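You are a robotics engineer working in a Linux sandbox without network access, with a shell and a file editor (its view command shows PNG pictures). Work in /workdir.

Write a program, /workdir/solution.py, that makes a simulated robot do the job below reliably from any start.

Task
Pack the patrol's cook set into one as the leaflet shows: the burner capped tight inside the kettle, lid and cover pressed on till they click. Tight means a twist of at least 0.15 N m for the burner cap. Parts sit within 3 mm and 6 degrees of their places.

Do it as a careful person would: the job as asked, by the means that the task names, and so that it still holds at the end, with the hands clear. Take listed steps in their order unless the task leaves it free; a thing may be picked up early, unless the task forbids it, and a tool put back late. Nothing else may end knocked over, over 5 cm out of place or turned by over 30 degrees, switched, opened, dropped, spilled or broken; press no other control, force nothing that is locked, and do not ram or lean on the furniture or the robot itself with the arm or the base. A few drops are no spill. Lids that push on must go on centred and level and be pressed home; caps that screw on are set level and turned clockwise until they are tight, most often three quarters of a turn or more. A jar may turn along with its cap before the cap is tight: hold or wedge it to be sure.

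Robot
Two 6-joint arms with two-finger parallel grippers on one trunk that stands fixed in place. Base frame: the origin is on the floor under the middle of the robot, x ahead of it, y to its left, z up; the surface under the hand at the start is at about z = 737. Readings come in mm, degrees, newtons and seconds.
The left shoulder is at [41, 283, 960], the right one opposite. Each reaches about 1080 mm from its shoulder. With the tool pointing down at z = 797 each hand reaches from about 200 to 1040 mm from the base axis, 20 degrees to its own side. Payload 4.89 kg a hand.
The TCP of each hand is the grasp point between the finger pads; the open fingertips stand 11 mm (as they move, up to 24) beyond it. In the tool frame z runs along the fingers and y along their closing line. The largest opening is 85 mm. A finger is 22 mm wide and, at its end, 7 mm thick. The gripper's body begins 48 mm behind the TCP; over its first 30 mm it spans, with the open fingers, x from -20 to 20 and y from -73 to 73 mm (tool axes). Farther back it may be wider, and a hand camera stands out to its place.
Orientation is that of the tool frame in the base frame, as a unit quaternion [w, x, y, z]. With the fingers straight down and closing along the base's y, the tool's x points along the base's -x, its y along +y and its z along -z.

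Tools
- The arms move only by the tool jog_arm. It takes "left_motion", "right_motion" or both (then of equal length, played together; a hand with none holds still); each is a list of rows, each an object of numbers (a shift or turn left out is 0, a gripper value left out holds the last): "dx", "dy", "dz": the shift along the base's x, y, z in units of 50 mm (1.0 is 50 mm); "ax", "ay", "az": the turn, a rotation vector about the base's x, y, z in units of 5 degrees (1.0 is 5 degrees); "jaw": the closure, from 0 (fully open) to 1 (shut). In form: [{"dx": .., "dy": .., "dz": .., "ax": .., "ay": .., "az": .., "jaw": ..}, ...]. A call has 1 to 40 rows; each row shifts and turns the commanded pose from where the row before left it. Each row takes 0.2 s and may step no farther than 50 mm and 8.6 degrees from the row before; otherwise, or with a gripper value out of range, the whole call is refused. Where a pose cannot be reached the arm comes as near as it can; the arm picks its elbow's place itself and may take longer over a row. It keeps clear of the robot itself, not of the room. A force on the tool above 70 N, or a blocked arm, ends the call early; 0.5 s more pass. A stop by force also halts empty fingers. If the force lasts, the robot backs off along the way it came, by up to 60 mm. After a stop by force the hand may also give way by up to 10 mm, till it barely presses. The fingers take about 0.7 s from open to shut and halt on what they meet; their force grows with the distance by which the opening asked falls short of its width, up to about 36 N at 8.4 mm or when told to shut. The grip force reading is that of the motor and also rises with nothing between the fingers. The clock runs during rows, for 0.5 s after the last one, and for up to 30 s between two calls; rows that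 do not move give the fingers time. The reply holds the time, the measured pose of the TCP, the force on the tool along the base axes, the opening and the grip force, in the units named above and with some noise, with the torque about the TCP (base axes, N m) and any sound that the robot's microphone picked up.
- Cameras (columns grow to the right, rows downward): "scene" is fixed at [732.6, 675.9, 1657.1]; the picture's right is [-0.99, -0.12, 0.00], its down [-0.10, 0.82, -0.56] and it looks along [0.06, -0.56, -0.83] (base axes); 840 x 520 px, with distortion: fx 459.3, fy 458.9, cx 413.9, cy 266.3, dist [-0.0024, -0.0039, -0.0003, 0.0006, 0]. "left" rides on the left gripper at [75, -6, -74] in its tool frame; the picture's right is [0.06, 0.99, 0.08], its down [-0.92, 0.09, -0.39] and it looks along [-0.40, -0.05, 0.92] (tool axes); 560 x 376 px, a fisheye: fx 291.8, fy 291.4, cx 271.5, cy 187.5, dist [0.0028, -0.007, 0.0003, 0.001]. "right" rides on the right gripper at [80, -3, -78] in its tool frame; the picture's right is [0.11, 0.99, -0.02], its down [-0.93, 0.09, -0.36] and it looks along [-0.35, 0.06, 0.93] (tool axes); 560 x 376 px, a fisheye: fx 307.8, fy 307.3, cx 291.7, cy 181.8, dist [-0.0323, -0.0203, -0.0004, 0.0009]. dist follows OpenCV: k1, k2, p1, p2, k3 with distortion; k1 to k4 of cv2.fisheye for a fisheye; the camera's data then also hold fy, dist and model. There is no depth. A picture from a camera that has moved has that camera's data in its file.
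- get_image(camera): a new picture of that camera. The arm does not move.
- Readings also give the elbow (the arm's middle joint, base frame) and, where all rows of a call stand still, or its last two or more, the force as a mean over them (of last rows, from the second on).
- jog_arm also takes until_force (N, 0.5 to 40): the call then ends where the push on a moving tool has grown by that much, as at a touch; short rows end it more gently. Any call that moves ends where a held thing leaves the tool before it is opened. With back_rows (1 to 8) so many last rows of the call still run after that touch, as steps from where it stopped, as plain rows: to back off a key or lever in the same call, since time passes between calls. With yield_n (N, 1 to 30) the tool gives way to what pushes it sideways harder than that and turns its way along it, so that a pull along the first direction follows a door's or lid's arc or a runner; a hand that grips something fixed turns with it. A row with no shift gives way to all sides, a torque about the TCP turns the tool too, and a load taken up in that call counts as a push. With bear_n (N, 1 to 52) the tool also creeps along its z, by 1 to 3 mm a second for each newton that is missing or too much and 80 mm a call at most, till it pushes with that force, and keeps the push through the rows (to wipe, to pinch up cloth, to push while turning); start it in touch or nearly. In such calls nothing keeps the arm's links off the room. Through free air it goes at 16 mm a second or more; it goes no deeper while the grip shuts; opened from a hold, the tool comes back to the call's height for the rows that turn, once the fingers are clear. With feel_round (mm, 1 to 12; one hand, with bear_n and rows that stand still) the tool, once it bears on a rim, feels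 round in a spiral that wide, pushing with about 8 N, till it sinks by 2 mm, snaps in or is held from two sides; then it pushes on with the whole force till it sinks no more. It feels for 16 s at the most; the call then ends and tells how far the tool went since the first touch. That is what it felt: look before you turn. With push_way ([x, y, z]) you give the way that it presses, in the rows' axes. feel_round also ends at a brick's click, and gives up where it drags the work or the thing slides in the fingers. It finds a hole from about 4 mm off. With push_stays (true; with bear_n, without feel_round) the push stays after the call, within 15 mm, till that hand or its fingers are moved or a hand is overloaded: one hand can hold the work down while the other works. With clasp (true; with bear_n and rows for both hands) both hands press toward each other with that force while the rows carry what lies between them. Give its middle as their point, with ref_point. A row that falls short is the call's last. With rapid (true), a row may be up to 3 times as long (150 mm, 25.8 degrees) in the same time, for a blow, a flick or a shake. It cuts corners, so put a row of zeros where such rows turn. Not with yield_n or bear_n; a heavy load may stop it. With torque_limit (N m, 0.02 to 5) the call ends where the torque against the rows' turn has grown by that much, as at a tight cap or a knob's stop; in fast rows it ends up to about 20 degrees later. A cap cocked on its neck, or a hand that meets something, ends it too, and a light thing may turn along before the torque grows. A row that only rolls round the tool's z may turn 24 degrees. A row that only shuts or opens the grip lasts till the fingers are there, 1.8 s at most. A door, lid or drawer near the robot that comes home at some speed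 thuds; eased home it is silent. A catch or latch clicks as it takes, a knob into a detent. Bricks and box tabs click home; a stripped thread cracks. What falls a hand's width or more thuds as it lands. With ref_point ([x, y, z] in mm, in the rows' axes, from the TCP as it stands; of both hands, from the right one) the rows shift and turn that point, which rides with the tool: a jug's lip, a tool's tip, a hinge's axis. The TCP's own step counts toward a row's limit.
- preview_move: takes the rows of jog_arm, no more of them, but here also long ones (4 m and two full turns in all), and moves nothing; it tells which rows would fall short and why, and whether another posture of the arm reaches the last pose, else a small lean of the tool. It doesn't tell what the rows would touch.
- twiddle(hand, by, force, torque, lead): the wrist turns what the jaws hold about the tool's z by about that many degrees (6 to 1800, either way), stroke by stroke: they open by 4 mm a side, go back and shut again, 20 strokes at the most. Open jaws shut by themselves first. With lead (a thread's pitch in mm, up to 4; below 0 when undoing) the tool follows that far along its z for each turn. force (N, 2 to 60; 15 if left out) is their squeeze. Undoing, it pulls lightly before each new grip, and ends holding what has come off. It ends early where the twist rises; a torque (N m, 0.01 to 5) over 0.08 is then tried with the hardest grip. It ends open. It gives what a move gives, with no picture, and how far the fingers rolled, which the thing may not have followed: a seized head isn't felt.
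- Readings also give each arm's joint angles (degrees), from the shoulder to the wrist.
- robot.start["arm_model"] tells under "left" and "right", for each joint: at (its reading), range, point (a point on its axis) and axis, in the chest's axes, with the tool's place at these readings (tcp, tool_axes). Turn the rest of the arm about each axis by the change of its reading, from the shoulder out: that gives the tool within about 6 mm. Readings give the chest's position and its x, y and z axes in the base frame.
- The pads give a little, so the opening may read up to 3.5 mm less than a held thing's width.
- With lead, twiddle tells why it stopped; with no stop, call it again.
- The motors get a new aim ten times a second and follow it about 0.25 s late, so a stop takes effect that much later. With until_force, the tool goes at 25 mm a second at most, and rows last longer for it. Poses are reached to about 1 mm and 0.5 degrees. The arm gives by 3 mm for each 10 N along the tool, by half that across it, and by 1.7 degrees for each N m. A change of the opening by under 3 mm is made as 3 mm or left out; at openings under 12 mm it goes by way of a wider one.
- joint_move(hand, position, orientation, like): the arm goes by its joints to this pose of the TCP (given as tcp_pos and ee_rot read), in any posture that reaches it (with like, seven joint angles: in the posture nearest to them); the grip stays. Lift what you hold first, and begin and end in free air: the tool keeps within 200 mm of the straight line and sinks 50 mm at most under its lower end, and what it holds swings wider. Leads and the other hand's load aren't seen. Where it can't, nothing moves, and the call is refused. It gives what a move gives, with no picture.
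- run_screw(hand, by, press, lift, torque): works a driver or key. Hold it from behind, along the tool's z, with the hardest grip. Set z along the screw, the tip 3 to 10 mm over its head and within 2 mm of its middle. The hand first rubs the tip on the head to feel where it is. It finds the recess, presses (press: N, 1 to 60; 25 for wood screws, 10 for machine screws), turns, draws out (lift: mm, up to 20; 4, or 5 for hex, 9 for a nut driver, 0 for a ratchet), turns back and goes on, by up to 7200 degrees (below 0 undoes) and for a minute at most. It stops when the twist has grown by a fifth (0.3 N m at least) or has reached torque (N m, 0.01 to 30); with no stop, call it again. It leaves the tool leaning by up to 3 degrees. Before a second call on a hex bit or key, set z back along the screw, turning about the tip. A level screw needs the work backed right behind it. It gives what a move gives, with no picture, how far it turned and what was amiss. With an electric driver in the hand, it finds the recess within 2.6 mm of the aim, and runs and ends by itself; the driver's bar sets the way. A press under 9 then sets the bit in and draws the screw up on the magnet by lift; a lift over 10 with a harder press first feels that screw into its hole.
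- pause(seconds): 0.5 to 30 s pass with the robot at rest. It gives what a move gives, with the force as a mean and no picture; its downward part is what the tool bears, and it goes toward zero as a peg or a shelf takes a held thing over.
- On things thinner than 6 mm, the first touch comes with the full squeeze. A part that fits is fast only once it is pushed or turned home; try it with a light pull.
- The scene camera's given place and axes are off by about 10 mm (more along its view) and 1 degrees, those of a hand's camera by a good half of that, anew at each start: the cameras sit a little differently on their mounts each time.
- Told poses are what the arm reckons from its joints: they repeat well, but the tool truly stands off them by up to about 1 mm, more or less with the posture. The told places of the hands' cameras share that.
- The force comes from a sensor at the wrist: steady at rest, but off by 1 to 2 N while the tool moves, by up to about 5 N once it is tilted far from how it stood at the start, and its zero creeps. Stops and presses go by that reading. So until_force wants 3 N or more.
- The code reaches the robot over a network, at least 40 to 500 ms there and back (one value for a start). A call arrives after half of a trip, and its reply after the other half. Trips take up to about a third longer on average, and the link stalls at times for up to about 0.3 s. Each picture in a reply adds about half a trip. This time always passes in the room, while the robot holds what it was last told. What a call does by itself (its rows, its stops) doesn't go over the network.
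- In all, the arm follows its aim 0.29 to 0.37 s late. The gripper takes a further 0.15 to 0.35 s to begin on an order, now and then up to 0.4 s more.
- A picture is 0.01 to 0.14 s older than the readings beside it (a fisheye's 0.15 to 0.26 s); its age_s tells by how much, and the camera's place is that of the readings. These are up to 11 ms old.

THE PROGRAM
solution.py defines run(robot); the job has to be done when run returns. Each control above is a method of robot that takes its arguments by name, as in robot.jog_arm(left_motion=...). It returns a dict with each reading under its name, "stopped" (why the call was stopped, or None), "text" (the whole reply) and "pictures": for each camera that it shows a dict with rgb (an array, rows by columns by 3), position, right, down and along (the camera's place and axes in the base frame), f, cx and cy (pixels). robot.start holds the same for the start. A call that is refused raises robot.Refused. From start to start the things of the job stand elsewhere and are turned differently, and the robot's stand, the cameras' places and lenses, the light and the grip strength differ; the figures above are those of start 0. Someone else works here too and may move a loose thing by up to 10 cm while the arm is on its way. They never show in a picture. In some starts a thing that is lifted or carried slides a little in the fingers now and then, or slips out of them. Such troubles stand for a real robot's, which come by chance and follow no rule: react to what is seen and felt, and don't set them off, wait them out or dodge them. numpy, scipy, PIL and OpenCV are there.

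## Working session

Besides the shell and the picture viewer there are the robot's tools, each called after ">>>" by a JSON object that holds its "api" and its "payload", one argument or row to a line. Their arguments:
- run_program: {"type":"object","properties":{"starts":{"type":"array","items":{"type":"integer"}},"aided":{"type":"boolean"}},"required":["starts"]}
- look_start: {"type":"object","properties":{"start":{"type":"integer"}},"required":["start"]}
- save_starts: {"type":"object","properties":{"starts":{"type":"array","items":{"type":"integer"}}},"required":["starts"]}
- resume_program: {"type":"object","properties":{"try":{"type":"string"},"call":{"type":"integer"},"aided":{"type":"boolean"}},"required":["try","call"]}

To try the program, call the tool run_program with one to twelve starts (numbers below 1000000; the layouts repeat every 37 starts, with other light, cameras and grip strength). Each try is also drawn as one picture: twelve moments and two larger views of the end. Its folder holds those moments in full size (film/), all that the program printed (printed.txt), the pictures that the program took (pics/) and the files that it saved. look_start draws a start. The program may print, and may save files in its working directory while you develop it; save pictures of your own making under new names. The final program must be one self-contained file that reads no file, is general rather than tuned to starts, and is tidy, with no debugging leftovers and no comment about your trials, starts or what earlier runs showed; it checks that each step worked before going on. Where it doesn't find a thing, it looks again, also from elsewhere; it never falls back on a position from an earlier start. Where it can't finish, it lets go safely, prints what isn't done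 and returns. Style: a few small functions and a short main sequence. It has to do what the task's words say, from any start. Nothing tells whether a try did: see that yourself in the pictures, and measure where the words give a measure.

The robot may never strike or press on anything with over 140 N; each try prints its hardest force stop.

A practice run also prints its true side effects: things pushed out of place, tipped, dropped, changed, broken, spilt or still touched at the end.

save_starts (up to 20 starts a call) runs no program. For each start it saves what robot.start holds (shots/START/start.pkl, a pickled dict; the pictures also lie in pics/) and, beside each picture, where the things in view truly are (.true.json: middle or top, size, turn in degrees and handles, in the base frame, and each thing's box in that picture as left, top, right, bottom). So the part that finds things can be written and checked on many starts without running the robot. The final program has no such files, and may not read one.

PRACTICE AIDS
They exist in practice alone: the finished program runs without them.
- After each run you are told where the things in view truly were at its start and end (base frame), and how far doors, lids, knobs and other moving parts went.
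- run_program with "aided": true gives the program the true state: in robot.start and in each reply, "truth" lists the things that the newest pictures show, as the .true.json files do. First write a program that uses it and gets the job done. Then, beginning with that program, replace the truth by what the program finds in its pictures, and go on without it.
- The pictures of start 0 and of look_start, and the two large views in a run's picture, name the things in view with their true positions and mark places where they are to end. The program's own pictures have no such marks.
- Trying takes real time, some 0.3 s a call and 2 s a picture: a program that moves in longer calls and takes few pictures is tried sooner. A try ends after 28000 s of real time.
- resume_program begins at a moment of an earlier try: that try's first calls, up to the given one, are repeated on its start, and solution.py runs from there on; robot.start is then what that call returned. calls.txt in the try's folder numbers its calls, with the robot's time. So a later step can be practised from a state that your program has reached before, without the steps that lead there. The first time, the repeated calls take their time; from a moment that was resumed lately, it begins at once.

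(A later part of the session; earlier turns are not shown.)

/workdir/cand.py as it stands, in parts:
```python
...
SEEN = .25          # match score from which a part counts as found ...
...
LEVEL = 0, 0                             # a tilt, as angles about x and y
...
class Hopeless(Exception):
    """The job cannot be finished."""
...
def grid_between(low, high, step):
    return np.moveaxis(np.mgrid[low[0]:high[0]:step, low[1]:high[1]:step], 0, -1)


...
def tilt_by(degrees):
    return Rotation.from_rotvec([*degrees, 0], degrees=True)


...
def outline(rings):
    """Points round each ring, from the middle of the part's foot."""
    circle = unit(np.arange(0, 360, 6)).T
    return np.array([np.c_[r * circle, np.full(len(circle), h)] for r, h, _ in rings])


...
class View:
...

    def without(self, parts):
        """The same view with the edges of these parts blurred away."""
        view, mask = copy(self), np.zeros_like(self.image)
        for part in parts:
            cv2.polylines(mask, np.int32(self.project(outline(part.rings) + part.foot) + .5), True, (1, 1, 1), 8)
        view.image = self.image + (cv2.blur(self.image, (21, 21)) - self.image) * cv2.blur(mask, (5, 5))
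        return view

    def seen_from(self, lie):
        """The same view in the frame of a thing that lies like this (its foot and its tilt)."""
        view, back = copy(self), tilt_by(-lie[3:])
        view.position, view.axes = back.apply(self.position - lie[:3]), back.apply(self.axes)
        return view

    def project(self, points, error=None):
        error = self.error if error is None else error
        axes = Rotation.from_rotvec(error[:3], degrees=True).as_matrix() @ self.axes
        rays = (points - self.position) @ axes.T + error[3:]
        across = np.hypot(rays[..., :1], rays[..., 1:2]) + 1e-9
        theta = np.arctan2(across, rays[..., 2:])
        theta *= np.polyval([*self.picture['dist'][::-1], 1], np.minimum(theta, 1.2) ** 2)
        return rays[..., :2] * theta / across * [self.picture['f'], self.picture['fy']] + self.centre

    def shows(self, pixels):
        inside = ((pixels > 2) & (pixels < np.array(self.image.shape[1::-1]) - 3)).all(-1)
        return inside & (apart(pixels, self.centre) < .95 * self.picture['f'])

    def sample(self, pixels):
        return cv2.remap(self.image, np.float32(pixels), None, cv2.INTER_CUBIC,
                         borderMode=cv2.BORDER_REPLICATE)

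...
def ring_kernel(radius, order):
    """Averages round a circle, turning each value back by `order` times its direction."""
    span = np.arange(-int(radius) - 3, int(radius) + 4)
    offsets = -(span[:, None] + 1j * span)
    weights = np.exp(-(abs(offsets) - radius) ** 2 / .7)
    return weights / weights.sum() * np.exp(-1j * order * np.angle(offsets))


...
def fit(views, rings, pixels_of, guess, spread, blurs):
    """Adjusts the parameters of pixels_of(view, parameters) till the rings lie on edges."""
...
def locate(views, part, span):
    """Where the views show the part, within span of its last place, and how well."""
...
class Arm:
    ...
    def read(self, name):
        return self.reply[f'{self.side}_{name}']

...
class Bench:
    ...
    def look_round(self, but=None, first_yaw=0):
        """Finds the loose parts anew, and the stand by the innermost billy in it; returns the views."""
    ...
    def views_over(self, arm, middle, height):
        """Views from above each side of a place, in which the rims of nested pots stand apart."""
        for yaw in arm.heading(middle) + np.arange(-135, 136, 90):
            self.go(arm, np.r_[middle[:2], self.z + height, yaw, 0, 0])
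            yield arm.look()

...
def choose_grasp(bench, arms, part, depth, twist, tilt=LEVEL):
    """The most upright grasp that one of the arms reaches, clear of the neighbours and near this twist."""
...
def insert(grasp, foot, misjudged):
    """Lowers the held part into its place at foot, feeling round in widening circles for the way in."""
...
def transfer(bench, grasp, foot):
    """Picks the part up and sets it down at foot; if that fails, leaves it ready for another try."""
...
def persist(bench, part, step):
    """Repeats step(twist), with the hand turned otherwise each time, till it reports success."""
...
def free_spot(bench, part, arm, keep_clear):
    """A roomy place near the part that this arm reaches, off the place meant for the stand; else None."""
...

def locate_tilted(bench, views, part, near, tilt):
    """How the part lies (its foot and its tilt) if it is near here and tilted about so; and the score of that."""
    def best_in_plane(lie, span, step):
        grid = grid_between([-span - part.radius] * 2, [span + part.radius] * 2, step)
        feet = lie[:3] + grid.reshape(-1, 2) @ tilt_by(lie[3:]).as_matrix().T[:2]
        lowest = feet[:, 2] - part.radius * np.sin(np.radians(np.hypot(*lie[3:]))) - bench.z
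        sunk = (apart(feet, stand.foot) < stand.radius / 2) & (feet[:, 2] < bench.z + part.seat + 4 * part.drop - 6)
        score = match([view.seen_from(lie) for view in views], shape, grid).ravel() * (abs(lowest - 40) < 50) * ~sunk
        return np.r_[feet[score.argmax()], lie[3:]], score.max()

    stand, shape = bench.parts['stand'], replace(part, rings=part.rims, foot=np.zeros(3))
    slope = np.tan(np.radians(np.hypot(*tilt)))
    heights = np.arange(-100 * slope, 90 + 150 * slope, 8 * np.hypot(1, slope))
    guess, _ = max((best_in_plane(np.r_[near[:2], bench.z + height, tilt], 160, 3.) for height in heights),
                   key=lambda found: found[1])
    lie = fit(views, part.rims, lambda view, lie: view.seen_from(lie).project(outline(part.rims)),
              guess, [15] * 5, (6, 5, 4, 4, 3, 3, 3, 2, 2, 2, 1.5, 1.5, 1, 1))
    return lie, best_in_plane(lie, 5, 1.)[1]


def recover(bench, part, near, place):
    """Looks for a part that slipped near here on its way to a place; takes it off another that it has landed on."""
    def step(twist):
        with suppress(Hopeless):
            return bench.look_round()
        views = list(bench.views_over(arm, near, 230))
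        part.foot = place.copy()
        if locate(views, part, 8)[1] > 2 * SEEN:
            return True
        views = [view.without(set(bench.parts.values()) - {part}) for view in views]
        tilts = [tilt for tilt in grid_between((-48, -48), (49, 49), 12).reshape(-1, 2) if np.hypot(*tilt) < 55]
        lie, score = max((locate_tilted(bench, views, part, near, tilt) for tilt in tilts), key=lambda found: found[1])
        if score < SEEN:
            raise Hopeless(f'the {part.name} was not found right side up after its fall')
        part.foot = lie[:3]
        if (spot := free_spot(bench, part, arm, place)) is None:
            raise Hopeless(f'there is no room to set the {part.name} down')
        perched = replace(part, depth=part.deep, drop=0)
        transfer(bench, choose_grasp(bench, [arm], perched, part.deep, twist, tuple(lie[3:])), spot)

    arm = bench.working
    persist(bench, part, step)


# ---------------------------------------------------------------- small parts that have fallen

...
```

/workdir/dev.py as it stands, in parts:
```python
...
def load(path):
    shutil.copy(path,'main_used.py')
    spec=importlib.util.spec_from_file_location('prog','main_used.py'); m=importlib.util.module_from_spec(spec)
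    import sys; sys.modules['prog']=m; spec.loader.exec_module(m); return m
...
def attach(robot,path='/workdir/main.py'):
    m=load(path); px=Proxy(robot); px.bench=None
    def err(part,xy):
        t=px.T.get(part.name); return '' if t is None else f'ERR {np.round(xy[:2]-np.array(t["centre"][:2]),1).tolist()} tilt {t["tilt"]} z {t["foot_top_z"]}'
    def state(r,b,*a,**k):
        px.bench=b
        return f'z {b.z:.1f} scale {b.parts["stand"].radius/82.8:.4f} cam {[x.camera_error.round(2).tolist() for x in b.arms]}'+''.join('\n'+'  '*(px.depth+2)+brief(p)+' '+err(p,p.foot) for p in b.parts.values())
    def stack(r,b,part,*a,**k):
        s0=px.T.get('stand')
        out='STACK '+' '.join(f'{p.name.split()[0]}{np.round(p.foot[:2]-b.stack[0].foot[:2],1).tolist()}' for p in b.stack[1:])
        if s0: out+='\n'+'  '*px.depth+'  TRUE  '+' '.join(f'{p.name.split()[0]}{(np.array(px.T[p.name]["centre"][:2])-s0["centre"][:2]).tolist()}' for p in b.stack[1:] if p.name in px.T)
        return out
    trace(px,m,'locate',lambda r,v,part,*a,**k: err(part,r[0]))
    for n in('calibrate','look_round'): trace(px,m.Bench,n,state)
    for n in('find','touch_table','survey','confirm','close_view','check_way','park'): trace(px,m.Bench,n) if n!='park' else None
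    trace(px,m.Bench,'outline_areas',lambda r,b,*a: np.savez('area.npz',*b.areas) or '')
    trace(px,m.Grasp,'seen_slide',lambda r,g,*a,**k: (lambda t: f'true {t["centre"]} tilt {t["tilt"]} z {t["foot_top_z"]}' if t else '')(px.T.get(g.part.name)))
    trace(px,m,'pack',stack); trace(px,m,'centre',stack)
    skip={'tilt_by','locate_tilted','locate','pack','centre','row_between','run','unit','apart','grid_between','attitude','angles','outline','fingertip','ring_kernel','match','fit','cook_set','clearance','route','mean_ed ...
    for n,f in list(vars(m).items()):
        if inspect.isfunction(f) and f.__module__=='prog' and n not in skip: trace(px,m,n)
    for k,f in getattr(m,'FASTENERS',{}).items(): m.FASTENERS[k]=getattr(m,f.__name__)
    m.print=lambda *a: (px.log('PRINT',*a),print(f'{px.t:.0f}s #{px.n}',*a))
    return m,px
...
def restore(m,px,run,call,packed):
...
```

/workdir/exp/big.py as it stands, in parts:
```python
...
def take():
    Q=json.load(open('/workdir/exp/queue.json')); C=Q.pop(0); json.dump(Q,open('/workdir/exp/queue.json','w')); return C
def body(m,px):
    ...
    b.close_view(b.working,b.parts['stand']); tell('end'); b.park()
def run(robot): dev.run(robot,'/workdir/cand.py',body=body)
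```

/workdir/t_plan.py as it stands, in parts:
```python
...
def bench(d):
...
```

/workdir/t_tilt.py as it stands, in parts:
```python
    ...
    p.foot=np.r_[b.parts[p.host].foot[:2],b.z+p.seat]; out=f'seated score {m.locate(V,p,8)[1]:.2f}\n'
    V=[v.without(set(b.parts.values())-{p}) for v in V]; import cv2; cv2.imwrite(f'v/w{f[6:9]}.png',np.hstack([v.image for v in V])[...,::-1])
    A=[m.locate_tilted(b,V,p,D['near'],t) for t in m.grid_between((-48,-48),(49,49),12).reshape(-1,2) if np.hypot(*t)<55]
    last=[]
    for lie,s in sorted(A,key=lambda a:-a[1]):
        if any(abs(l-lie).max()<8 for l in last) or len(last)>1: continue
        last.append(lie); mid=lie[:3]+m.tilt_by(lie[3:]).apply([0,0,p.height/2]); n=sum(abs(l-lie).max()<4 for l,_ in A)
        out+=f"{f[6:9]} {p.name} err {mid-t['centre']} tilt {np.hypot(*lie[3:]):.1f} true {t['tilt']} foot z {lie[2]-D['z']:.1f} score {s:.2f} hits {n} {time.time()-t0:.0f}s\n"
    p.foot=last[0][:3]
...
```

View /workdir/v/w128.png

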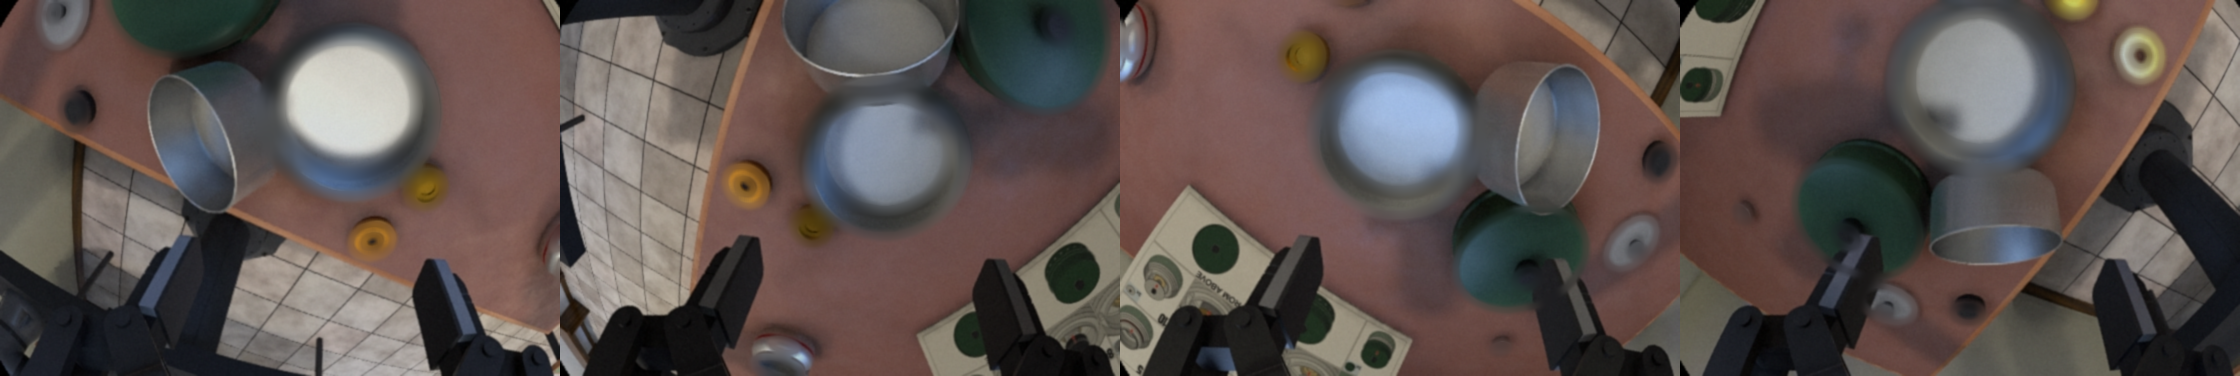

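```bash
cd /workdir && python - <<'E'
s=open('cand.py').read()
a=s.index('    def without(self'); b=s.index('    def project(self')
s=s[:a]+'''    def sketch(self, but):
        """The same view as a drawing in soft lines, with the edges of these parts left out."""
        view, lines = copy(self), np.linalg.norm(np.gradient(self.image, axis=(0, 1)), axis=(0, 3)).clip(0, 12) / 12
        for part in but:
            cv2.polylines(lines, np.int32(self.project(outline(part.rings) + part.foot) + .5), True, .2, 8)
        view.image = cv2.GaussianBlur(lines, (0, 0), 2) - cv2.GaussianBlur(lines, (0, 0), 9)
        return view

'''+s[b:]
a=s.index('def locate_tilted'); b=s.index('def recover(')
s=s[:a]+'''def locate_tilted(bench, views, part, near):
    """How the part lies near here (its foot and its tilt), and how well the views show that."""
    def placed(points, lie):
        return points @ tilt_by(lie[3:]).as_matrix().T + lie[:3]

    def on_lines(points):
        return np.mean([view.sample(pixels := view.project(points)) * view.shows(pixels) for view in sketches], 0)

    def best_in_plane(lie):
        feet = placed(plane, lie).reshape(-1, 3)
        lowest = feet[:, 2] - part.radius * np.sin(np.radians(np.hypot(*lie[3:]))) - bench.z
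        score = sum(fftconvolve(on_lines(placed(plane + [0, 0, height], lie)), ring_kernel(radius / 3, 0).real, 'same')
                    for radius, height, _ in part.rims).ravel() * (lowest > -10) * (lowest < 90)
        return score.max(), *feet[score.argmax()], *lie[3:]

    def best_for(tilt):
        slope = np.tan(np.radians(np.hypot(*tilt)))
        heights = np.arange(-100 * slope, 90 + 150 * slope, 8 * np.hypot(1, slope))
        _, *guess = max(best_in_plane(np.r_[near[:2], bench.z + height, tilt]) for height in heights)
        lie = fit(views, part.rims, lambda view, lie: view.project(placed(outline(part.rims), lie)),
                  np.array(guess), [15] * 5, (6, 5, 4, 4, 3, 3, 3, 2, 2, 2, 1.5, 1.5, 1, 1))
        return lie, on_lines(placed(outline(part.rims), lie)).mean()

    sketches = [view.sketch(but=set(bench.parts.values()) - {part}) for view in views]
    plane = np.pad(grid_between([-160 - part.radius] * 2, [160 + part.radius] * 2, 3.), ((0, 0), (0, 0), (0, 1)))
    tilts = [tilt for tilt in grid_between((-48, -48), (49, 49), 12).reshape(-1, 2) if np.hypot(*tilt) < 55]
    global ALL; ALL = list(map(best_for, tilts))
    return max(ALL, key=lambda found: found[1])


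'''+s[b:]
a=s.index('        views = [view.without('); b=s.index('        if score < SEEN:\n            raise Hopeless(f\'the {part.name} was not found right')
s=s[:a]+'        lie, score = locate_tilted(bench, views, part, near)\n'+s[b:]
open('cand.py','w').write(s)
t=open('t_tilt.py').read()
a=t.index('    V=[v.without'); b=t.index('    last=[]')
t=t[:a]+"    import cv2; cv2.imwrite(f'v/w{f[6:9]}.png',np.uint8(np.clip(100+250*np.hstack([v.sketch(set(b.parts.values())-{p}).image for v in V]),0,255)))\n    m.locate_tilted(b,V,p,D['near']); A=m.ALL\n"+t[b:]
t=t.replace("or len(last)>1","or len(last)>2").replace("score {s:.2f} hits","score {s:.3f} hits")
open('t_tilt.py','w').write(t)
E
export OMP_NUM_THREADS=1 OPENBLAS_NUM_THREADS=1; (timeout 570 python t_tilt.py 127 115 121 113 122 124 117 > /tmp/t0.txt 2>&1 & timeout 570 python t_tilt.py 128 116 120 114 119 123 126 > /tmp/t1.txt 2>&1; wait); cat /tmp/t0.txt /tmp/t1.txt | grep -v "^   \|^$\|seated"
```

```text
113 small billy err [ 2.4  0.8 -1.4] tilt 44.9 true 46 foot z 40.0 score 0.213 hits 3 59s
113 small billy err [ 1.4 -2.4 -7.8] tilt 36.6 true 46 foot z 30.8 score 0.109 hits 1 59s
113 small billy err [-107.2 -125.3   -4. ] tilt 49.0 true 46 foot z 38.9 score 0.104 hits 1 59s
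115 small billy err [-1.3 -0.8 -1.5] tilt 29.1 true 30 foot z 43.1 score 0.131 hits 4 60s
115 small billy err [-4.7 19.4 -6.6] tilt 51.1 true 30 foot z 45.1 score 0.096 hits 1 60s
115 small billy err [-4.   3.1 -4.6] tilt 12.5 true 30 foot z 36.9 score 0.093 hits 1 60s
117 kettle err [ 170.4 -144.9  -23.9] tilt 46.9 true 0 foot z -0.8 score 0.177 hits 1 57s
117 kettle err [ 147.8 -189.2  -22.4] tilt 46.7 true 0 foot z 0.6 score 0.171 hits 1 57s
117 kettle err [ 155.8 -130.4   -2.2] tilt 47.8 true 0 foot z 21.3 score 0.153 hits 1 57s
121 lid err [0.6 0.4 0.3] tilt 0.1 true 0 foot z 72.6 score 0.113 hits 1 49s
121 lid err [ 36.3  41.5 -37.1] tilt 51.5 true 0 foot z 39.2 score 0.103 hits 1 49s
121 lid err [-161.2  -16.7    6.7] tilt 44.8 true 0 foot z 82.0 score 0.095 hits 1 49s
122 cover err [ 0.1 -0.7  1.1] tilt 25.6 true 26 foot z 36.3 score 0.227 hits 5 68s
122 cover err [ 28.  -27.9  16.4] tilt 55.7 true 26 foot z 63.9 score 0.104 hits 1 68s
122 cover err [ 30.3 -28.5  13.2] tilt 52.7 true 26 foot z 59.1 score 0.096 hits 1 68s
124 cover err [ 0.2 -0.5  0.1] tilt 16.4 true 16 foot z 42.2 score 0.210 hits 4 68s
124 cover err [-102.7   24.9   -5.9] tilt 48.1 true 16 foot z 46.8 score 0.113 hits 1 68s
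124 cover err [ 31.8 -25.9   9.8] tilt 54.7 true 16 foot z 65.8 score 0.107 hits 1 68s
127 small billy err [ 1.9  1.1 -1. ] tilt 42.3 true 42 foot z 37.5 score 0.199 hits 2 59s
127 small billy err [-1.2  1.5 -7.9] tilt 38.5 true 42 foot z 29.3 score 0.107 hits 1 59s
127 small billy err [ -87.2 -180.    10.5] tilt 48.4 true 42 foot z 51.2 score 0.097 hits 1 59s
114 small billy err [-0.   0.  -1.6] tilt 0.4 true 0 foot z 59.3 score 0.173 hits 5 59s
114 small billy err [ -1.1   0.9 -56.9] tilt 10.5 true 0 foot z 4.5 score 0.124 hits 2 59s
114 small billy err [-13.1   8.1 -19.6] tilt 23.6 true 0 foot z 43.7 score 0.112 hits 1 59s
116 kettle err [163.5  72.7 -16.5] tilt 47.8 true 180 foot z -8.1 score 0.165 hits 1 57s
116 kettle err [-103.1  327.4   13.3] tilt 49.0 true 180 foot z 22.2 score 0.144 hits 1 57s
116 kettle err [158.  129.1  17.5] tilt 51.1 true 180 foot z 27.2 score 0.144 hits 1 57s
119 lid err [ 0.7 -0.1 -0.2] tilt 7.3 true 8 foot z 58.1 score 0.320 hits 39 52s
119 lid err [ 2.3  1.3 -1.1] tilt 12.4 true 8 foot z 57.4 score 0.221 hits 1 52s
119 lid err [-1.9  3.3 -0.4] tilt 22.1 true 8 foot z 58.6 score 0.184 hits 1 52s
120 lid err [ 0.7 -1.7  0.2] tilt 41.4 true 43 foot z 27.1 score 0.244 hits 7 50s
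120 lid err [ 0.7  1.5 -4.2] tilt 8.4 true 43 foot z 20.2 score 0.178 hits 3 50s
120 lid err [ 0.9  3.  -5.2] tilt 6.0 true 43 foot z 19.1 score 0.177 hits 1 50s
123 cover err [-0.3 -0.5  0.4] tilt 29.9 true 30 foot z 41.8 score 0.182 hits 4 68s
123 cover err [ 32.1 -26.1  10.6] tilt 56.1 true 30 foot z 63.4 score 0.113 hits 1 68s
123 cover err [ 32.5 -27.1   8.3] tilt 51.8 true 30 foot z 58.8 score 0.112 hits 1 68s
126 small billy err [ 2.1  1.1 -1.1] tilt 39.6 true 40 foot z 34.5 score 0.234 hits 7 59s
126 small billy err [ 1.8  0.2 -9.3] tilt 32.9 true 40 foot z 24.3 score 0.160 hits 1 59s
126 small billy err [-0.3  4.2  4.3] tilt 49.8 true 40 foot z 43.6 score 0.139 hits 1 59s
128 small billy err [ 0.7  0.8 -1.4] tilt 33.8 true 34 foot z 29.4 score 0.232 hits 4 59s
128 small billy err [ -73.4 -188.2   17.1] tilt 48.3 true 34 foot z 52.8 score 0.105 hits 1 59s
128 small billy err [58.6 30.  -3.3] tilt 47.3 true 34 foot z 32.0 score 0.095 hits 1 59s
```

```bash
cd /workdir && cat > exp/seat.py <<'E'
import sys,json,pickle
sys.path.insert(0,'/workdir')
import dev, numpy as np
def take():
    Q=json.load(open('/workdir/exp/queue.json')); C=Q.pop(0); json.dump(Q,open('/workdir/exp/queue.json','w')); return C
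def body(m,px):
    C=take(); k=C['k']; b=dev.restore(m,px,C['run'],C['call'],k); P=list(b.parts.values())
    for a in b.arms:
      for off in ([0,0,0],[-40,60,0]):
        V=list(b.views_over(a,P[0].foot+off,230)); out=[]
        for p in P[k-1:k+1]:
            q=m.replace(p,foot=P[0].foot+[0,0,p.seat]); out.append(f'{p.name} {m.locate(V,q,8)[1]:.2f} rims {m.locate(V,m.replace(q,rings=q.rims),8)[1]:.2f}')
        print(a.side,off,out)
def run(robot): dev.run(robot,'/workdir/cand.py',body=body)
E
cp exp/seat.py solution.py; echo '[{"run":"068_start224","call":135,"k":3},{"run":"068_start224","call":171,"k":4}]' > exp/queue.json
```

```text
(no output)
```

>>> {"api": "resume_program", "payload": {
  "try": "068_start224",
  "call": 135,
  "aided": true
}}

```text
start 224: the program ran to its end; ended at 404 s after 37 calls; force stops 0; side effects: none; picture: runs/128_start224/film.png
truly, at the start (base frame, mm): cooker stand middle [780.0, -187.0, 759.0], turned -113.0 degrees; large billy middle [749.0, -401.0, 761.0], turned -92.0 degrees; medium billy middle [573.0, -368.0, 763.0], turned 66.0 degrees; small billy middle [612.0, 16.0, 765.0], turned -91.0 degrees; camp kettle middle [661.0, -565.0, 765.0], turned -12.0 degrees; spirit burner middle [648.0, -255.0, 748.0], turned 151.0 degrees; flame ring middle [1002.0, 139.0, 744.0], turned -132.0 degrees; simmer ring middle [559.0, -230.0, 743.0], turned 158.0 degrees; burner cap middle [610.0, 175.0, 746.0], turned -37.0 degrees; camp kettle lid middle [733.0, 226.0, 747.0], turned -100.0 degrees; cooker cover middle [782.0, 39.0, 772.0], turned -88.0 degrees
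truly, at the end (base frame, mm): cooker stand middle [697.0, -140.0, 759.0], turned -107.0 degrees; large billy middle [697.0, -140.0, 765.0], turned -70.0 degrees; medium billy middle [698.0, -139.0, 771.0], turned 88.0 degrees; small billy middle [612.0, 16.0, 765.0], turned -91.0 degrees; camp kettle middle [661.0, -565.0, 765.0], turned -12.0 degrees; spirit burner middle [648.0, -255.0, 748.0], turned 151.0 degrees; flame ring middle [1002.0, 139.0, 744.0], turned -132.0 degrees; simmer ring middle [559.0, -230.0, 743.0], turned 158.0 degrees; burner cap middle [610.0, 175.0, 746.0], turned -37.0 degrees; camp kettle lid middle [733.0, 226.0, 747.0], turned -100.0 degrees; cooker cover middle [782.0, 39.0, 772.0], turned -88.0 degrees; cook set leaflet middle [1052.0, -261.0, 878.0], turned -113.0 degrees
left [0, 0, 0] ['medium billy 0.42 rims 0.40', 'small billy 0.35 rims 0.33']
left [-40, 60, 0] ['medium billy 0.43 rims 0.41', 'small billy 0.38 rims 0.32']
right [0, 0, 0] ['medium billy 0.69 rims 0.67', 'small billy 0.37 rims 0.32']
right [-40, 60, 0] ['medium billy 0.63 rims 0.63', 'small billy 0.40 rims 0.32']
END calls 35 pictures 16 time 404 cpu 4
```

>>> {"api": "resume_program", "payload": {
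  "try": "068_start224",
  "call": 171,
  "aided": true
}}

```text
start 224: the program ran to its end; ended at 482 s after 37 calls; force stops 0; side effects: none; picture: runs/129_start224/film.png
truly, at the start (base frame, mm): cooker stand middle [780.0, -187.0, 759.0], turned -113.0 degrees; large billy middle [749.0, -401.0, 761.0], turned -92.0 degrees; medium billy middle [573.0, -368.0, 763.0], turned 66.0 degrees; small billy middle [612.0, 16.0, 765.0], turned -91.0 degrees; camp kettle middle [661.0, -565.0, 765.0], turned -12.0 degrees; spirit burner middle [648.0, -255.0, 748.0], turned 151.0 degrees; flame ring middle [1002.0, 139.0, 744.0], turned -132.0 degrees; simmer ring middle [559.0, -230.0, 743.0], turned 158.0 degrees; burner cap middle [610.0, 175.0, 746.0], turned -37.0 degrees; camp kettle lid middle [733.0, 226.0, 747.0], turned -100.0 degrees; cooker cover middle [782.0, 39.0, 772.0], turned -88.0 degrees
truly, at the end (base frame, mm): cooker stand middle [697.0, -140.0, 759.0], turned -107.0 degrees; large billy middle [697.0, -140.0, 765.0], turned -70.0 degrees; medium billy middle [698.0, -139.0, 771.0], turned 88.0 degrees; small billy middle [697.0, -139.0, 776.0], turned -98.0 degrees; camp kettle middle [661.0, -565.0, 765.0], turned -12.0 degrees; spirit burner middle [648.0, -255.0, 748.0], turned 151.0 degrees; flame ring middle [1002.0, 139.0, 744.0], turned -132.0 degrees; simmer ring middle [559.0, -230.0, 743.0], turned 158.0 degrees; burner cap middle [610.0, 175.0, 746.0], turned -37.0 degrees; camp kettle lid middle [733.0, 226.0, 747.0], turned -100.0 degrees; cooker cover middle [782.0, 39.0, 772.0], turned -88.0 degrees; cook set leaflet middle [1052.0, -261.0, 878.0], turned -113.0 degrees
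left [0, 0, 0] ['small billy 0.68 rims 0.62', 'kettle 0.10 rims 0.13']
left [-40, 60, 0] ['small billy 0.66 rims 0.62', 'kettle 0.10 rims 0.15']
right [0, 0, 0] ['small billy 0.68 rims 0.66', 'kettle 0.14 rims 0.14']
right [-40, 60, 0] ['small billy 0.64 rims 0.64', 'kettle 0.18 rims 0.20']
END calls 35 pictures 16 time 482 cpu 2
```

```bash
cd /workdir && cp main.py solution.py
```

```text
(no output)
```

```bash
cd /workdir && python - <<'E'
s=open('cand.py').read()
s=s.replace('''    def project(self, points''','''    def seen_from(self, lie):
        """The same view in the frame of a thing that lies like this (its foot and its tilt)."""
        view, back = copy(self), tilt_by(-lie[3:])
        view.position, view.axes = back.apply(self.position - lie[:3]), back.apply(self.axes)
        return view

    def project(self, points''')
a=s.index('def locate_tilted'); b=s.index('def recover(')
s=s[:a]+'''def guess_lie(bench, sketches, part, near, tilt):
    """Where the part's foot is, if it is near here and tilted about so."""
    def best_in_plane(lie):
        feet = lie[:3] + plane.reshape(-1, 3) @ tilt_by(tilt).as_matrix().T
        lowest = feet[:, 2] - part.radius * np.sin(angle) - bench.z
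        score = sum(fftconvolve(on_lines(sketches, lie, plane + [0, 0, height]), ring_kernel(radius / 3, 0).real, 'same')
                    for radius, height, _ in part.rims).ravel() * (lowest > -10) * (lowest < 90)
        return score.max(), *feet[score.argmax()]

    angle, span = np.radians(np.hypot(*tilt)), np.full(2, 160 + part.radius)
    plane = grid_between(-span, span, 3.) @ np.eye(2, 3)
    heights = bench.z + np.arange(-100 * np.tan(angle), 90 + 150 * np.tan(angle), 8 / np.cos(angle))
    return max(best_in_plane(np.r_[near[:2], height, tilt]) for height in heights)[1:]


def on_lines(sketches, lie, points):
    return np.mean([view.sample(pixels := view.seen_from(lie).project(points)) * view.shows(pixels) for view in sketches], 0)


def locate_tilted(bench, views, part, near):
    """How the part lies near here (its foot and its tilt), and how well the views show that."""
    def best_for(tilt):
        lie = fit(views, part.rims, lambda view, lie: view.seen_from(lie).project(outline(part.rims)),
                  np.r_[guess_lie(bench, sketches, part, near, tilt), tilt], [15] * 5, (6, 5, 4, 4, 3, 3, 3, 2, 2, 2, 1.5, 1.5, 1, 1))
        return lie, (3 * on_lines(sketches, lie, outline(part.rims)).mean(), locate([view.seen_from(lie) for view in views], shape, 3)[1])

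    shape = replace(part, rings=part.rims, foot=np.zeros(3))
    sketches = [view.sketch(but=set(bench.parts.values()) - {part}) for view in views]
    tilts = [tilt for tilt in grid_between((-48, -48), (49, 49), 12).reshape(-1, 2) if np.hypot(*tilt) < 55]
    global ALL; ALL = list(map(best_for, tilts))
    return max(ALL, key=lambda found: found[1])


'''+s[b:]
open('cand.py','w').write(s)
t=open('t_tilt.py').read()
t=t.replace("key=lambda a:-a[1]","key=lambda a:-a[1][0]*max(a[1][1],0)").replace("score {s:.3f} hits","score {s[0]:.2f} {s[1]:.2f} gm {max(s[0]*s[1],0)**.5:.2f} hits")
open('t_tilt.py','w').write(t)
E
export OMP_NUM_THREADS=1 OPENBLAS_NUM_THREADS=1; (timeout 570 python t_tilt.py 127 115 121 113 122 124 117 > /tmp/t0.txt 2>&1 & timeout 570 python t_tilt.py 128 116 120 114 119 123 126 > /tmp/t1.txt 2>&1; wait); cat /tmp/t0.txt /tmp/t1.txt | grep -v "^   \|^$"
```

```text
seated score 0.29
113 small billy err [ 2.4  0.8 -1.4] tilt 44.9 true 46 foot z 40.0 score 0.64 0.29 gm 0.43 hits 3 62s
113 small billy err [ 1.4 -2.4 -7.8] tilt 36.6 true 46 foot z 30.8 score 0.33 0.17 gm 0.24 hits 1 62s
113 small billy err [-3.5 15.6 -2.8] tilt 28.1 true 46 foot z 33.5 score 0.22 0.21 gm 0.21 hits 1 62s
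seated score 0.18
115 small billy err [-1.6 -1.4 -0.9] tilt 29.2 true 30 foot z 43.6 score 0.39 0.40 gm 0.39 hits 4 62s
115 small billy err [ 2.4 -6.   2.1] tilt 19.7 true 30 foot z 44.7 score 0.28 0.27 gm 0.27 hits 1 62s
115 small billy err [-4.   3.1 -4.6] tilt 12.5 true 30 foot z 36.9 score 0.28 0.26 gm 0.27 hits 1 62s
seated score 0.81
117 kettle err [ 0.3 -0.9  1.7] tilt 0.3 true 0 foot z 15.6 score 0.37 0.80 gm 0.54 hits 23 65s
117 kettle err [8.9 3.6 4.9] tilt 30.4 true 0 foot z 22.8 score 0.30 0.41 gm 0.35 hits 1 65s
117 kettle err [9.6 1.2 3.2] tilt 26.0 true 0 foot z 20.1 score 0.30 0.41 gm 0.35 hits 2 65s
seated score 0.25
121 lid err [0.6 0.4 0.3] tilt 0.1 true 0 foot z 72.6 score 0.34 0.88 gm 0.55 hits 1 55s
121 lid err [ 79.  130.  -35.2] tilt 48.0 true 0 foot z 40.6 score 0.25 0.15 gm 0.19 hits 1 55s
121 lid err [ 156.3 -128.4  -20.2] tilt 49.0 true 0 foot z 55.7 score 0.28 0.13 gm 0.19 hits 2 55s
seated score -0.69
122 cover err [ 0.1 -0.7  1.1] tilt 25.6 true 26 foot z 36.3 score 0.68 0.57 gm 0.63 hits 5 82s
122 cover err [ -4.8 -10.4   3.2] tilt 0.4 true 26 foot z 34.8 score 0.20 0.14 gm 0.17 hits 1 82s
122 cover err [ 7.1 11.6 17.8] tilt 37.7 true 26 foot z 57.0 score 0.18 0.08 gm 0.12 hits 1 82s
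seated score 0.14
124 cover err [ 0.2 -0.5  0.1] tilt 16.4 true 16 foot z 42.2 score 0.63 0.65 gm 0.64 hits 4 81s
124 cover err [-5.8 -2.9  0.5] tilt 11.2 true 16 foot z 41.8 score 0.26 0.29 gm 0.27 hits 1 81s
124 cover err [-9.4 -8.5  1.3] tilt 10.4 true 16 foot z 42.4 score 0.20 0.17 gm 0.19 hits 1 81s
seated score 0.32
127 small billy err [ 1.9  1.1 -1. ] tilt 42.3 true 42 foot z 37.5 score 0.60 0.23 gm 0.37 hits 2 71s
127 small billy err [-1.2  1.5 -7.9] tilt 38.5 true 42 foot z 29.3 score 0.32 0.19 gm 0.25 hits 1 71s
127 small billy err [-191.7   10.1   -1.7] tilt 51.3 true 42 foot z 40.1 score 0.21 0.12 gm 0.16 hits 1 71s
seated score 0.14
114 small billy err [-1.  -0.3 -1.4] tilt 0.8 true 0 foot z 59.5 score 0.52 0.39 gm 0.45 hits 5 64s
114 small billy err [ -0.5   1.3 -57.9] tilt 10.3 true 0 foot z 3.5 score 0.37 0.28 gm 0.32 hits 2 64s
114 small billy err [ -3.3  -0.8 -52.9] tilt 13.5 true 0 foot z 8.8 score 0.34 0.26 gm 0.30 hits 2 64s
seated score 0.13
116 kettle err [ 1.7  7.9 20.7] tilt 17.9 true 180 foot z 21.0 score 0.36 0.24 gm 0.29 hits 6 58s
116 kettle err [ 2.5 -3.  14.2] tilt 20.9 true 180 foot z 15.0 score 0.42 0.17 gm 0.27 hits 1 58s
116 kettle err [-6.6  5.7  9.5] tilt 11.8 true 180 foot z 9.0 score 0.32 0.22 gm 0.27 hits 1 58s
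seated score 0.42
119 lid err [ 0.7 -0.1 -0.2] tilt 7.3 true 8 foot z 58.1 score 0.96 0.89 gm 0.93 hits 39 57s
119 lid err [ 2.3  1.3 -1.1] tilt 12.4 true 8 foot z 57.4 score 0.66 0.68 gm 0.67 hits 1 57s
119 lid err [-1.9  3.3 -0.4] tilt 22.1 true 8 foot z 58.6 score 0.55 0.55 gm 0.55 hits 1 57s
seated score 0.41
120 lid err [ 0.7 -1.7  0.2] tilt 41.4 true 43 foot z 27.1 score 0.73 0.59 gm 0.66 hits 7 55s
120 lid err [ 0.7  1.5 -4.2] tilt 8.4 true 43 foot z 20.2 score 0.53 0.50 gm 0.52 hits 3 55s
120 lid err [-0.9  0.9 -4.1] tilt 13.0 true 43 foot z 20.5 score 0.53 0.49 gm 0.51 hits 2 55s
seated score -0.36
123 cover err [-0.3 -0.5  0.4] tilt 29.9 true 30 foot z 41.8 score 0.54 0.60 gm 0.57 hits 4 82s
123 cover err [-8.6 -9.6  3.8] tilt 9.1 true 30 foot z 40.8 score 0.16 0.18 gm 0.17 hits 1 82s
123 cover err [ 5.7 20.3  8.8] tilt 48.2 true 30 foot z 57.6 score 0.18 0.10 gm 0.13 hits 1 82s
seated score 0.28
126 small billy err [ 2.1  1.1 -1.1] tilt 39.6 true 40 foot z 34.5 score 0.70 0.34 gm 0.49 hits 7 72s
126 small billy err [ 1.8  0.2 -9.3] tilt 32.9 true 40 foot z 24.3 score 0.48 0.27 gm 0.36 hits 1 72s
126 small billy err [-0.3  4.2  4.3] tilt 49.8 true 40 foot z 43.6 score 0.42 0.19 gm 0.28 hits 1 72s
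seated score 0.35
128 small billy err [ 0.7  0.8 -1.4] tilt 33.8 true 34 foot z 29.4 score 0.69 0.29 gm 0.45 hits 4 71s
128 small billy err [-5.5 18.1  2.7] tilt 46.9 true 34 foot z 37.8 score 0.20 0.17 gm 0.18 hits 2 71s
128 small billy err [-12.   30.   47.2] tilt 20.0 true 34 foot z 74.9 score 0.20 0.14 gm 0.17 hits 2 71s
```

```bash
cd /workdir && cp cand.py exp/cand_b.py && python - <<'E'
s=open('cand.py').read()
a=s.index('    def sketch(self'); b=s.index('    def seen_from(self')
s=s[:a]+'''    def sketch(self, but):
        """The same view as a drawing in soft lines, with the edges of these parts left out."""
        view, lines = copy(self), np.linalg.norm(np.gradient(self.image, axis=(0, 1)), axis=(0, 3)).clip(0, 12) / 4
        for part in but:
            cv2.polylines(lines, np.int32(self.project(outline(part.rings) + part.foot) + .5), True, .6, 8)
        view.image = cv2.GaussianBlur(lines, (0, 0), 2) - cv2.GaussianBlur(lines, (0, 0), 9)
        return view

'''+s[b:]
a=s.index('def guess_lie'); b=s.index('# ---------------------------------------------------------------- small parts that')
s=s[:a]+'''def on_lines(sketches, lie, points):
    """How well the points of a thing that lies like this fall on the lines of the sketches."""
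    pixels = [sketch.seen_from(lie).project(points) for sketch in sketches]
    return np.mean([sketch.sample(where) * sketch.shows(where) for sketch, where in zip(sketches, pixels)], 0)


def guess_lie(bench, sketches, part, near, tilt):
    """Roughly how the part lies (its foot and its tilt), if it is near here and tilted so."""
    def best_in_plane(lie):
        feet = lie[:3] + plane.reshape(-1, 3) @ tilt_by(tilt).as_matrix().T
        lowest = feet[:, 2] - part.radius * np.sin(angle) - bench.z
        score = sum(fftconvolve(on_lines(sketches, lie, plane + [0, 0, h]), ring_kernel(r / 3, 0).real, 'same')
                    for r, h, _ in part.rims).ravel() * (lowest > -10) * (lowest < 90)
        return score.max(), *feet[score.argmax()]

    angle, span = np.radians(np.hypot(*tilt)), np.full(2, 160 + part.radius)
    plane = grid_between(-span, span, 3.) @ np.eye(2, 3)
    heights = bench.z + np.arange(-100 * np.tan(angle), 90 + 150 * np.tan(angle), 8 / np.cos(angle))
    _, *foot = max(best_in_plane(np.r_[near[:2], height, tilt]) for height in heights)
    return np.r_[foot, tilt]


def tilted_lies(bench, views, part, near):
    """Ways in which the part may lie near here, each with how well the views show it."""
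    sketches = [view.sketch(but=set(bench.parts.values()) - {part}) for view in views]
    shape, rims = replace(part, rings=part.rims, foot=np.zeros(3)), outline(part.rims)
    tilts = grid_between((-48, -48), (49, 49), 12).reshape(-1, 2)
    for tilt in tilts[np.hypot(*tilts.T) < 55]:
        lie = fit(views, part.rims, lambda view, lie: view.seen_from(lie).project(rims),
                  guess_lie(bench, sketches, part, near, tilt), [15] * 5, np.geomspace(6, 1, 14))
        _, score = locate([view.seen_from(lie) for view in views], shape, 3)
        yield lie, np.sqrt(max(score, 0) * max(on_lines(sketches, lie, rims).mean(), 0))


def recover(bench, part, near, place):
    """Looks for a part that slipped near here on its way to a place; takes it off another that it has landed on."""
    def step(twist):
        with suppress(Hopeless):
            return bench.look_round()
        views = list(bench.views_over(arm, near, 230))
        home = np.r_[place, LEVEL], locate(views, replace(part, foot=place), 8)[1]
        lie, score = max([home, *tilted_lies(bench, views, part, near)], key=lambda found: found[1])
        if score < 1.3 * SEEN:
            raise Hopeless(f'the {part.name} was not found right side up after its fall')
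        part.foot = lie[:3]
        if np.linalg.norm(part.foot - place) < 5:
            return True
        if (spot := free_spot(bench, part, arm, place)) is None:
            raise Hopeless(f'there is no room to set the {part.name} down')
        perched = replace(part, depth=part.deep, drop=0)
        transfer(bench, choose_grasp(bench, [arm], perched, part.deep, twist, tuple(lie[3:])), spot)
        part.foot = spot

    arm = bench.working
    persist(bench, part, step)


'''+s[b:]
open('cand.py','w').write(s)
t=open('t_tilt.py').read()
t=t.replace("m.locate_tilted(b,V,p,D['near']); A=m.ALL","A=list(m.tilted_lies(b,V,p,D['near']))").replace("key=lambda a:-a[1][0]*max(a[1][1],0)","key=lambda a:-a[1]").replace("score {s[0]:.2f} {s[1]:.2f} gm {max(s[0]*s[1],0)**.5:.2f} hits","score {s:.2f} hits").replace("len(last)>2","len(last)>1")
open('t_tilt.py','w').write(t)
E
sed -i "s/skip={'tilt_by',/skip={'on_lines','guess_lie','tilted_lies','copy','replace','fftconvolve','maximum_filter1d','tilt_by',/" dev.py; awk 'length>120' cand.py; wc -l cand.py
export OMP_NUM_THREADS=1 OPENBLAS_NUM_THREADS=1; (timeout 570 python t_tilt.py 127 115 121 113 > /tmp/t0.txt 2>&1 & timeout 570 python t_tilt.py 128 116 120 123 > /tmp/t1.txt 2>&1; wait); cat /tmp/t0.txt /tmp/t1.txt | grep -v "^   \|^$"
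```

```text
1267 cand.py
seated score 0.29
113 small billy err [ 2.4  0.8 -1.4] tilt 44.9 true 46 foot z 40.0 score 0.43 hits 3 68s
113 small billy err [ 1.4 -2.3 -7.6] tilt 36.9 true 46 foot z 31.1 score 0.24 hits 1 68s
seated score 0.18
115 small billy err [-1.5 -1.4 -1. ] tilt 29.1 true 30 foot z 43.6 score 0.39 hits 5 70s
115 small billy err [-4.   3.1 -4.6] tilt 12.5 true 30 foot z 36.9 score 0.27 hits 1 70s
seated score 0.25
121 lid err [0.6 0.4 0.3] tilt 0.1 true 0 foot z 72.6 score 0.55 hits 1 56s
121 lid err [ 78.9 130.2 -35.3] tilt 47.6 true 0 foot z 40.5 score 0.19 hits 1 56s
seated score 0.32
127 small billy err [ 2.   1.  -0.9] tilt 42.3 true 42 foot z 37.6 score 0.37 hits 2 71s
127 small billy err [-191.7   10.1   -1.8] tilt 51.3 true 42 foot z 40.0 score 0.16 hits 1 71s
seated score 0.13
116 kettle err [ 1.1  7.9 20.1] tilt 17.2 true 180 foot z 20.3 score 0.29 hits 5 64s
116 kettle err [ 2.5 -3.  14.1] tilt 20.8 true 180 foot z 14.9 score 0.27 hits 1 64s
seated score 0.41
120 lid err [ 0.7 -1.7  0.2] tilt 41.4 true 43 foot z 27.1 score 0.66 hits 7 58s
120 lid err [ 0.7  1.5 -4.2] tilt 8.5 true 43 foot z 20.1 score 0.52 hits 3 58s
seated score -0.36
123 cover err [-0.3 -0.5  0.4] tilt 29.9 true 30 foot z 41.8 score 0.57 hits 4 80s
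123 cover err [-8.6 -9.7  3.8] tilt 9.1 true 30 foot z 40.8 score 0.17 hits 1 80s
seated score 0.35
128 small billy err [ 0.7  0.8 -1.4] tilt 33.7 true 34 foot z 29.4 score 0.45 hits 4 71s
128 small billy err [-5.4 18.1  2.6] tilt 47.0 true 34 foot z 37.7 score 0.18 hits 2 71s
```

```bash
cd /workdir && cp exp/big.py solution.py && echo '[{"run":"068_start224","call":135,"part":"small billy","d":30},{"run":"068_start224","call":135,"part":"small billy","d":65},{"run":"068_start224","call":414,"part":"lid","d":60},{"run":"068_start224","call":486,"part":"cover","d":90}]' > exp/queue.json
```

```text
(no output)
```

>>> {"api": "resume_program", "payload": {
  "try": "068_start224",
  "call": 135,
  "aided": true
}}

```text
start 224: the program ran to its end; ended at 772 s after 198 calls; force stops 0; side effects: none; picture: runs/130_start224/film.png
truly, at the start (base frame, mm): cooker stand middle [780.0, -187.0, 759.0], turned -113.0 degrees; large billy middle [749.0, -401.0, 761.0], turned -92.0 degrees; medium billy middle [573.0, -368.0, 763.0], turned 66.0 degrees; small billy middle [612.0, 16.0, 765.0], turned -91.0 degrees; camp kettle middle [661.0, -565.0, 765.0], turned -12.0 degrees; spirit burner middle [648.0, -255.0, 748.0], turned 151.0 degrees; flame ring middle [1002.0, 139.0, 744.0], turned -132.0 degrees; simmer ring middle [559.0, -230.0, 743.0], turned 158.0 degrees; burner cap middle [610.0, 175.0, 746.0], turned -37.0 degrees; camp kettle lid middle [733.0, 226.0, 747.0], turned -100.0 degrees; cooker cover middle [782.0, 39.0, 772.0], turned -88.0 degrees
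truly, at the end (base frame, mm): cooker stand middle [697.0, -140.0, 759.0], turned -107.0 degrees; large billy middle [697.0, -140.0, 765.0], turned -70.0 degrees; medium billy middle [696.0, -140.0, 771.0], turned 87.0 degrees; small billy middle [697.0, -140.0, 776.0], turned -103.0 degrees; camp kettle middle [661.0, -565.0, 765.0], turned -12.0 degrees; spirit burner middle [648.0, -255.0, 748.0], turned 151.0 degrees; flame ring middle [1002.0, 139.0, 744.0], turned -132.0 degrees; simmer ring middle [559.0, -230.0, 743.0], turned 158.0 degrees; burner cap middle [610.0, 175.0, 746.0], turned -37.0 degrees; camp kettle lid middle [733.0, 226.0, 747.0], turned -100.0 degrees; cooker cover middle [782.0, 39.0, 772.0], turned -88.0 degrees
{'run': '068_start224', 'call': 135, 'part': 'small billy', 'd': 30}
opened at 30.0
fell seen [-24.  60.] tilt 0 z [ 61. 120.] support [697.0, -140.0, 759.0] 0 #22
615s #130 small billy: staged; trying again
end seen [0. 0.] tilt 0 z [10. 69.] support [697.0, -140.0, 759.0] 0 #195
END calls 196 pictures 65 time 772 cpu 172
```

>>> {"api": "resume_program", "payload": {
  "try": "068_start224",
  "call": 135,
  "aided": true
}}

```text
start 224: the program ran to its end; ended at 739 s after 186 calls; force stops 0; side effects: none; picture: runs/131_start224/film.png
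truly, at the start (base frame, mm): cooker stand middle [780.0, -187.0, 759.0], turned -113.0 degrees; large billy middle [749.0, -401.0, 761.0], turned -92.0 degrees; medium billy middle [573.0, -368.0, 763.0], turned 66.0 degrees; small billy middle [612.0, 16.0, 765.0], turned -91.0 degrees; camp kettle middle [661.0, -565.0, 765.0], turned -12.0 degrees; spirit burner middle [648.0, -255.0, 748.0], turned 151.0 degrees; flame ring middle [1002.0, 139.0, 744.0], turned -132.0 degrees; simmer ring middle [559.0, -230.0, 743.0], turned 158.0 degrees; burner cap middle [610.0, 175.0, 746.0], turned -37.0 degrees; camp kettle lid middle [733.0, 226.0, 747.0], turned -100.0 degrees; cooker cover middle [782.0, 39.0, 772.0], turned -88.0 degrees
truly, at the end (base frame, mm): cooker stand middle [697.0, -140.0, 759.0], turned -107.0 degrees; large billy middle [697.0, -140.0, 765.0], turned -70.0 degrees; medium billy middle [697.0, -140.0, 771.0], turned 87.0 degrees; small billy middle [697.0, -140.0, 776.0], turned -101.0 degrees; camp kettle middle [661.0, -565.0, 765.0], turned -12.0 degrees; spirit burner middle [648.0, -255.0, 748.0], turned 151.0 degrees; flame ring middle [1002.0, 139.0, 744.0], turned -132.0 degrees; simmer ring middle [559.0, -230.0, 743.0], turned 158.0 degrees; burner cap middle [610.0, 175.0, 746.0], turned -37.0 degrees; camp kettle lid middle [733.0, 226.0, 747.0], turned -100.0 degrees; cooker cover middle [783.0, 39.0, 772.0], turned -88.0 degrees
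{'run': '068_start224', 'call': 135, 'part': 'small billy', 'd': 65}
opened at 67.0
fell seen [-36.  99.] tilt 49 z [-17. 143.] support [697.0, -140.0, 759.0] 0 #16
600s #124 small billy: staged; trying again
end seen [0. 0.] tilt 0 z [10. 69.] support [697.0, -140.0, 759.0] 0 #183
END calls 184 pictures 65 time 739 cpu 128
```

>>> {"api": "resume_program", "payload": {
  "try": "068_start224",
  "call": 414,
  "aided": true
}}

```text
start 224: the program ran to its end; ended at 1484 s after 372 calls; force stops 0; side effects: none; picture: runs/132_start224/film.png
truly, at the start (base frame, mm): cooker stand middle [780.0, -187.0, 759.0], turned -113.0 degrees; large billy middle [749.0, -401.0, 761.0], turned -92.0 degrees; medium billy middle [573.0, -368.0, 763.0], turned 66.0 degrees; small billy middle [612.0, 16.0, 765.0], turned -91.0 degrees; camp kettle middle [661.0, -565.0, 765.0], turned -12.0 degrees; spirit burner middle [648.0, -255.0, 748.0], turned 151.0 degrees; flame ring middle [1002.0, 139.0, 744.0], turned -132.0 degrees; simmer ring middle [559.0, -230.0, 743.0], turned 158.0 degrees; burner cap middle [610.0, 175.0, 746.0], turned -37.0 degrees; camp kettle lid middle [733.0, 226.0, 747.0], turned -100.0 degrees; cooker cover middle [782.0, 39.0, 772.0], turned -88.0 degrees
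truly, at the end (base frame, mm): cooker stand middle [697.0, -140.0, 759.0], turned -108.0 degrees; large billy middle [697.0, -140.0, 765.0], turned -70.0 degrees; medium billy middle [698.0, -139.0, 771.0], turned 86.0 degrees; small billy middle [699.0, -140.0, 776.0], turned -102.0 degrees; camp kettle middle [699.0, -140.0, 780.0], turned 21.0 degrees; simmer ring middle [699.0, -140.0, 787.0], turned 164.0 degrees; burner cap middle [699.0, -140.0, 782.0], turned 99.0 degrees; camp kettle lid middle [705.0, -43.0, 778.0], turned -144.0 degrees; cooker cover middle [783.0, 39.0, 772.0], turned -88.0 degrees
{'run': '068_start224', 'call': 414, 'part': 'lid', 'd': 60}
opened at 58.0
fell seen [ 8. 97.] tilt 58 z [-18. 100.] support [697.0, -140.0, 759.0] 0 #20
946s #46 lid: staged; trying again
1003s #81 lid: the lid was not where it had been; trying again
1060s #116 lid: the lid was not where it had been; trying again
1117s #151 lid: the lid was not where it had been; trying again
1175s #186 lid: the lid was not where it had been; trying again
1232s #221 lid: the lid was not where it had been; trying again
1288s #256 lid: the lid was not where it had been; trying again
1345s #291 lid: the lid was not where it had been; trying again
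1402s #326 lid: the lid was not where it had been; trying again
1459s #361 lid: the lid was not where it had been; trying again
FAILED the lid would not go to its place
end seen [ 8. 97.] tilt 58 z [-18. 100.] support [697.0, -140.0, 759.0] 0 #369
END calls 370 pictures 145 time 1484 cpu 59
```

>>> {"api": "resume_program", "payload": {
  "try": "068_start224",
  "call": 486,
  "aided": true
}}

```text
start 224: the program ran to its end; ended at 1436 s after 205 calls; force stops 0; side effects: none; picture: runs/133_start224/film.png
truly, at the start (base frame, mm): cooker stand middle [780.0, -187.0, 759.0], turned -113.0 degrees; large billy middle [749.0, -401.0, 761.0], turned -92.0 degrees; medium billy middle [573.0, -368.0, 763.0], turned 66.0 degrees; small billy middle [612.0, 16.0, 765.0], turned -91.0 degrees; camp kettle middle [661.0, -565.0, 765.0], turned -12.0 degrees; spirit burner middle [648.0, -255.0, 748.0], turned 151.0 degrees; flame ring middle [1002.0, 139.0, 744.0], turned -132.0 degrees; simmer ring middle [559.0, -230.0, 743.0], turned 158.0 degrees; burner cap middle [610.0, 175.0, 746.0], turned -37.0 degrees; camp kettle lid middle [733.0, 226.0, 747.0], turned -100.0 degrees; cooker cover middle [782.0, 39.0, 772.0], turned -88.0 degrees
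truly, at the end (base frame, mm): cooker stand middle [698.0, -140.0, 759.0], turned -108.0 degrees; large billy middle [697.0, -140.0, 765.0], turned -70.0 degrees; cooker cover middle [698.0, -140.0, 814.0], turned -102.0 degrees
{'run': '068_start224', 'call': 486, 'part': 'cover', 'd': 90}
opened at 99.0
fell seen [34. 46.] tilt 30 z [-16. 161.] support [697.0, -140.0, 759.0] 0 #21
1279s #125 cover: staged; trying again
end seen [0. 0.] tilt 0 z [ 40. 113.] support [698.0, -140.0, 759.0] 0 #202
END calls 203 pictures 66 time 1436 cpu 86
```

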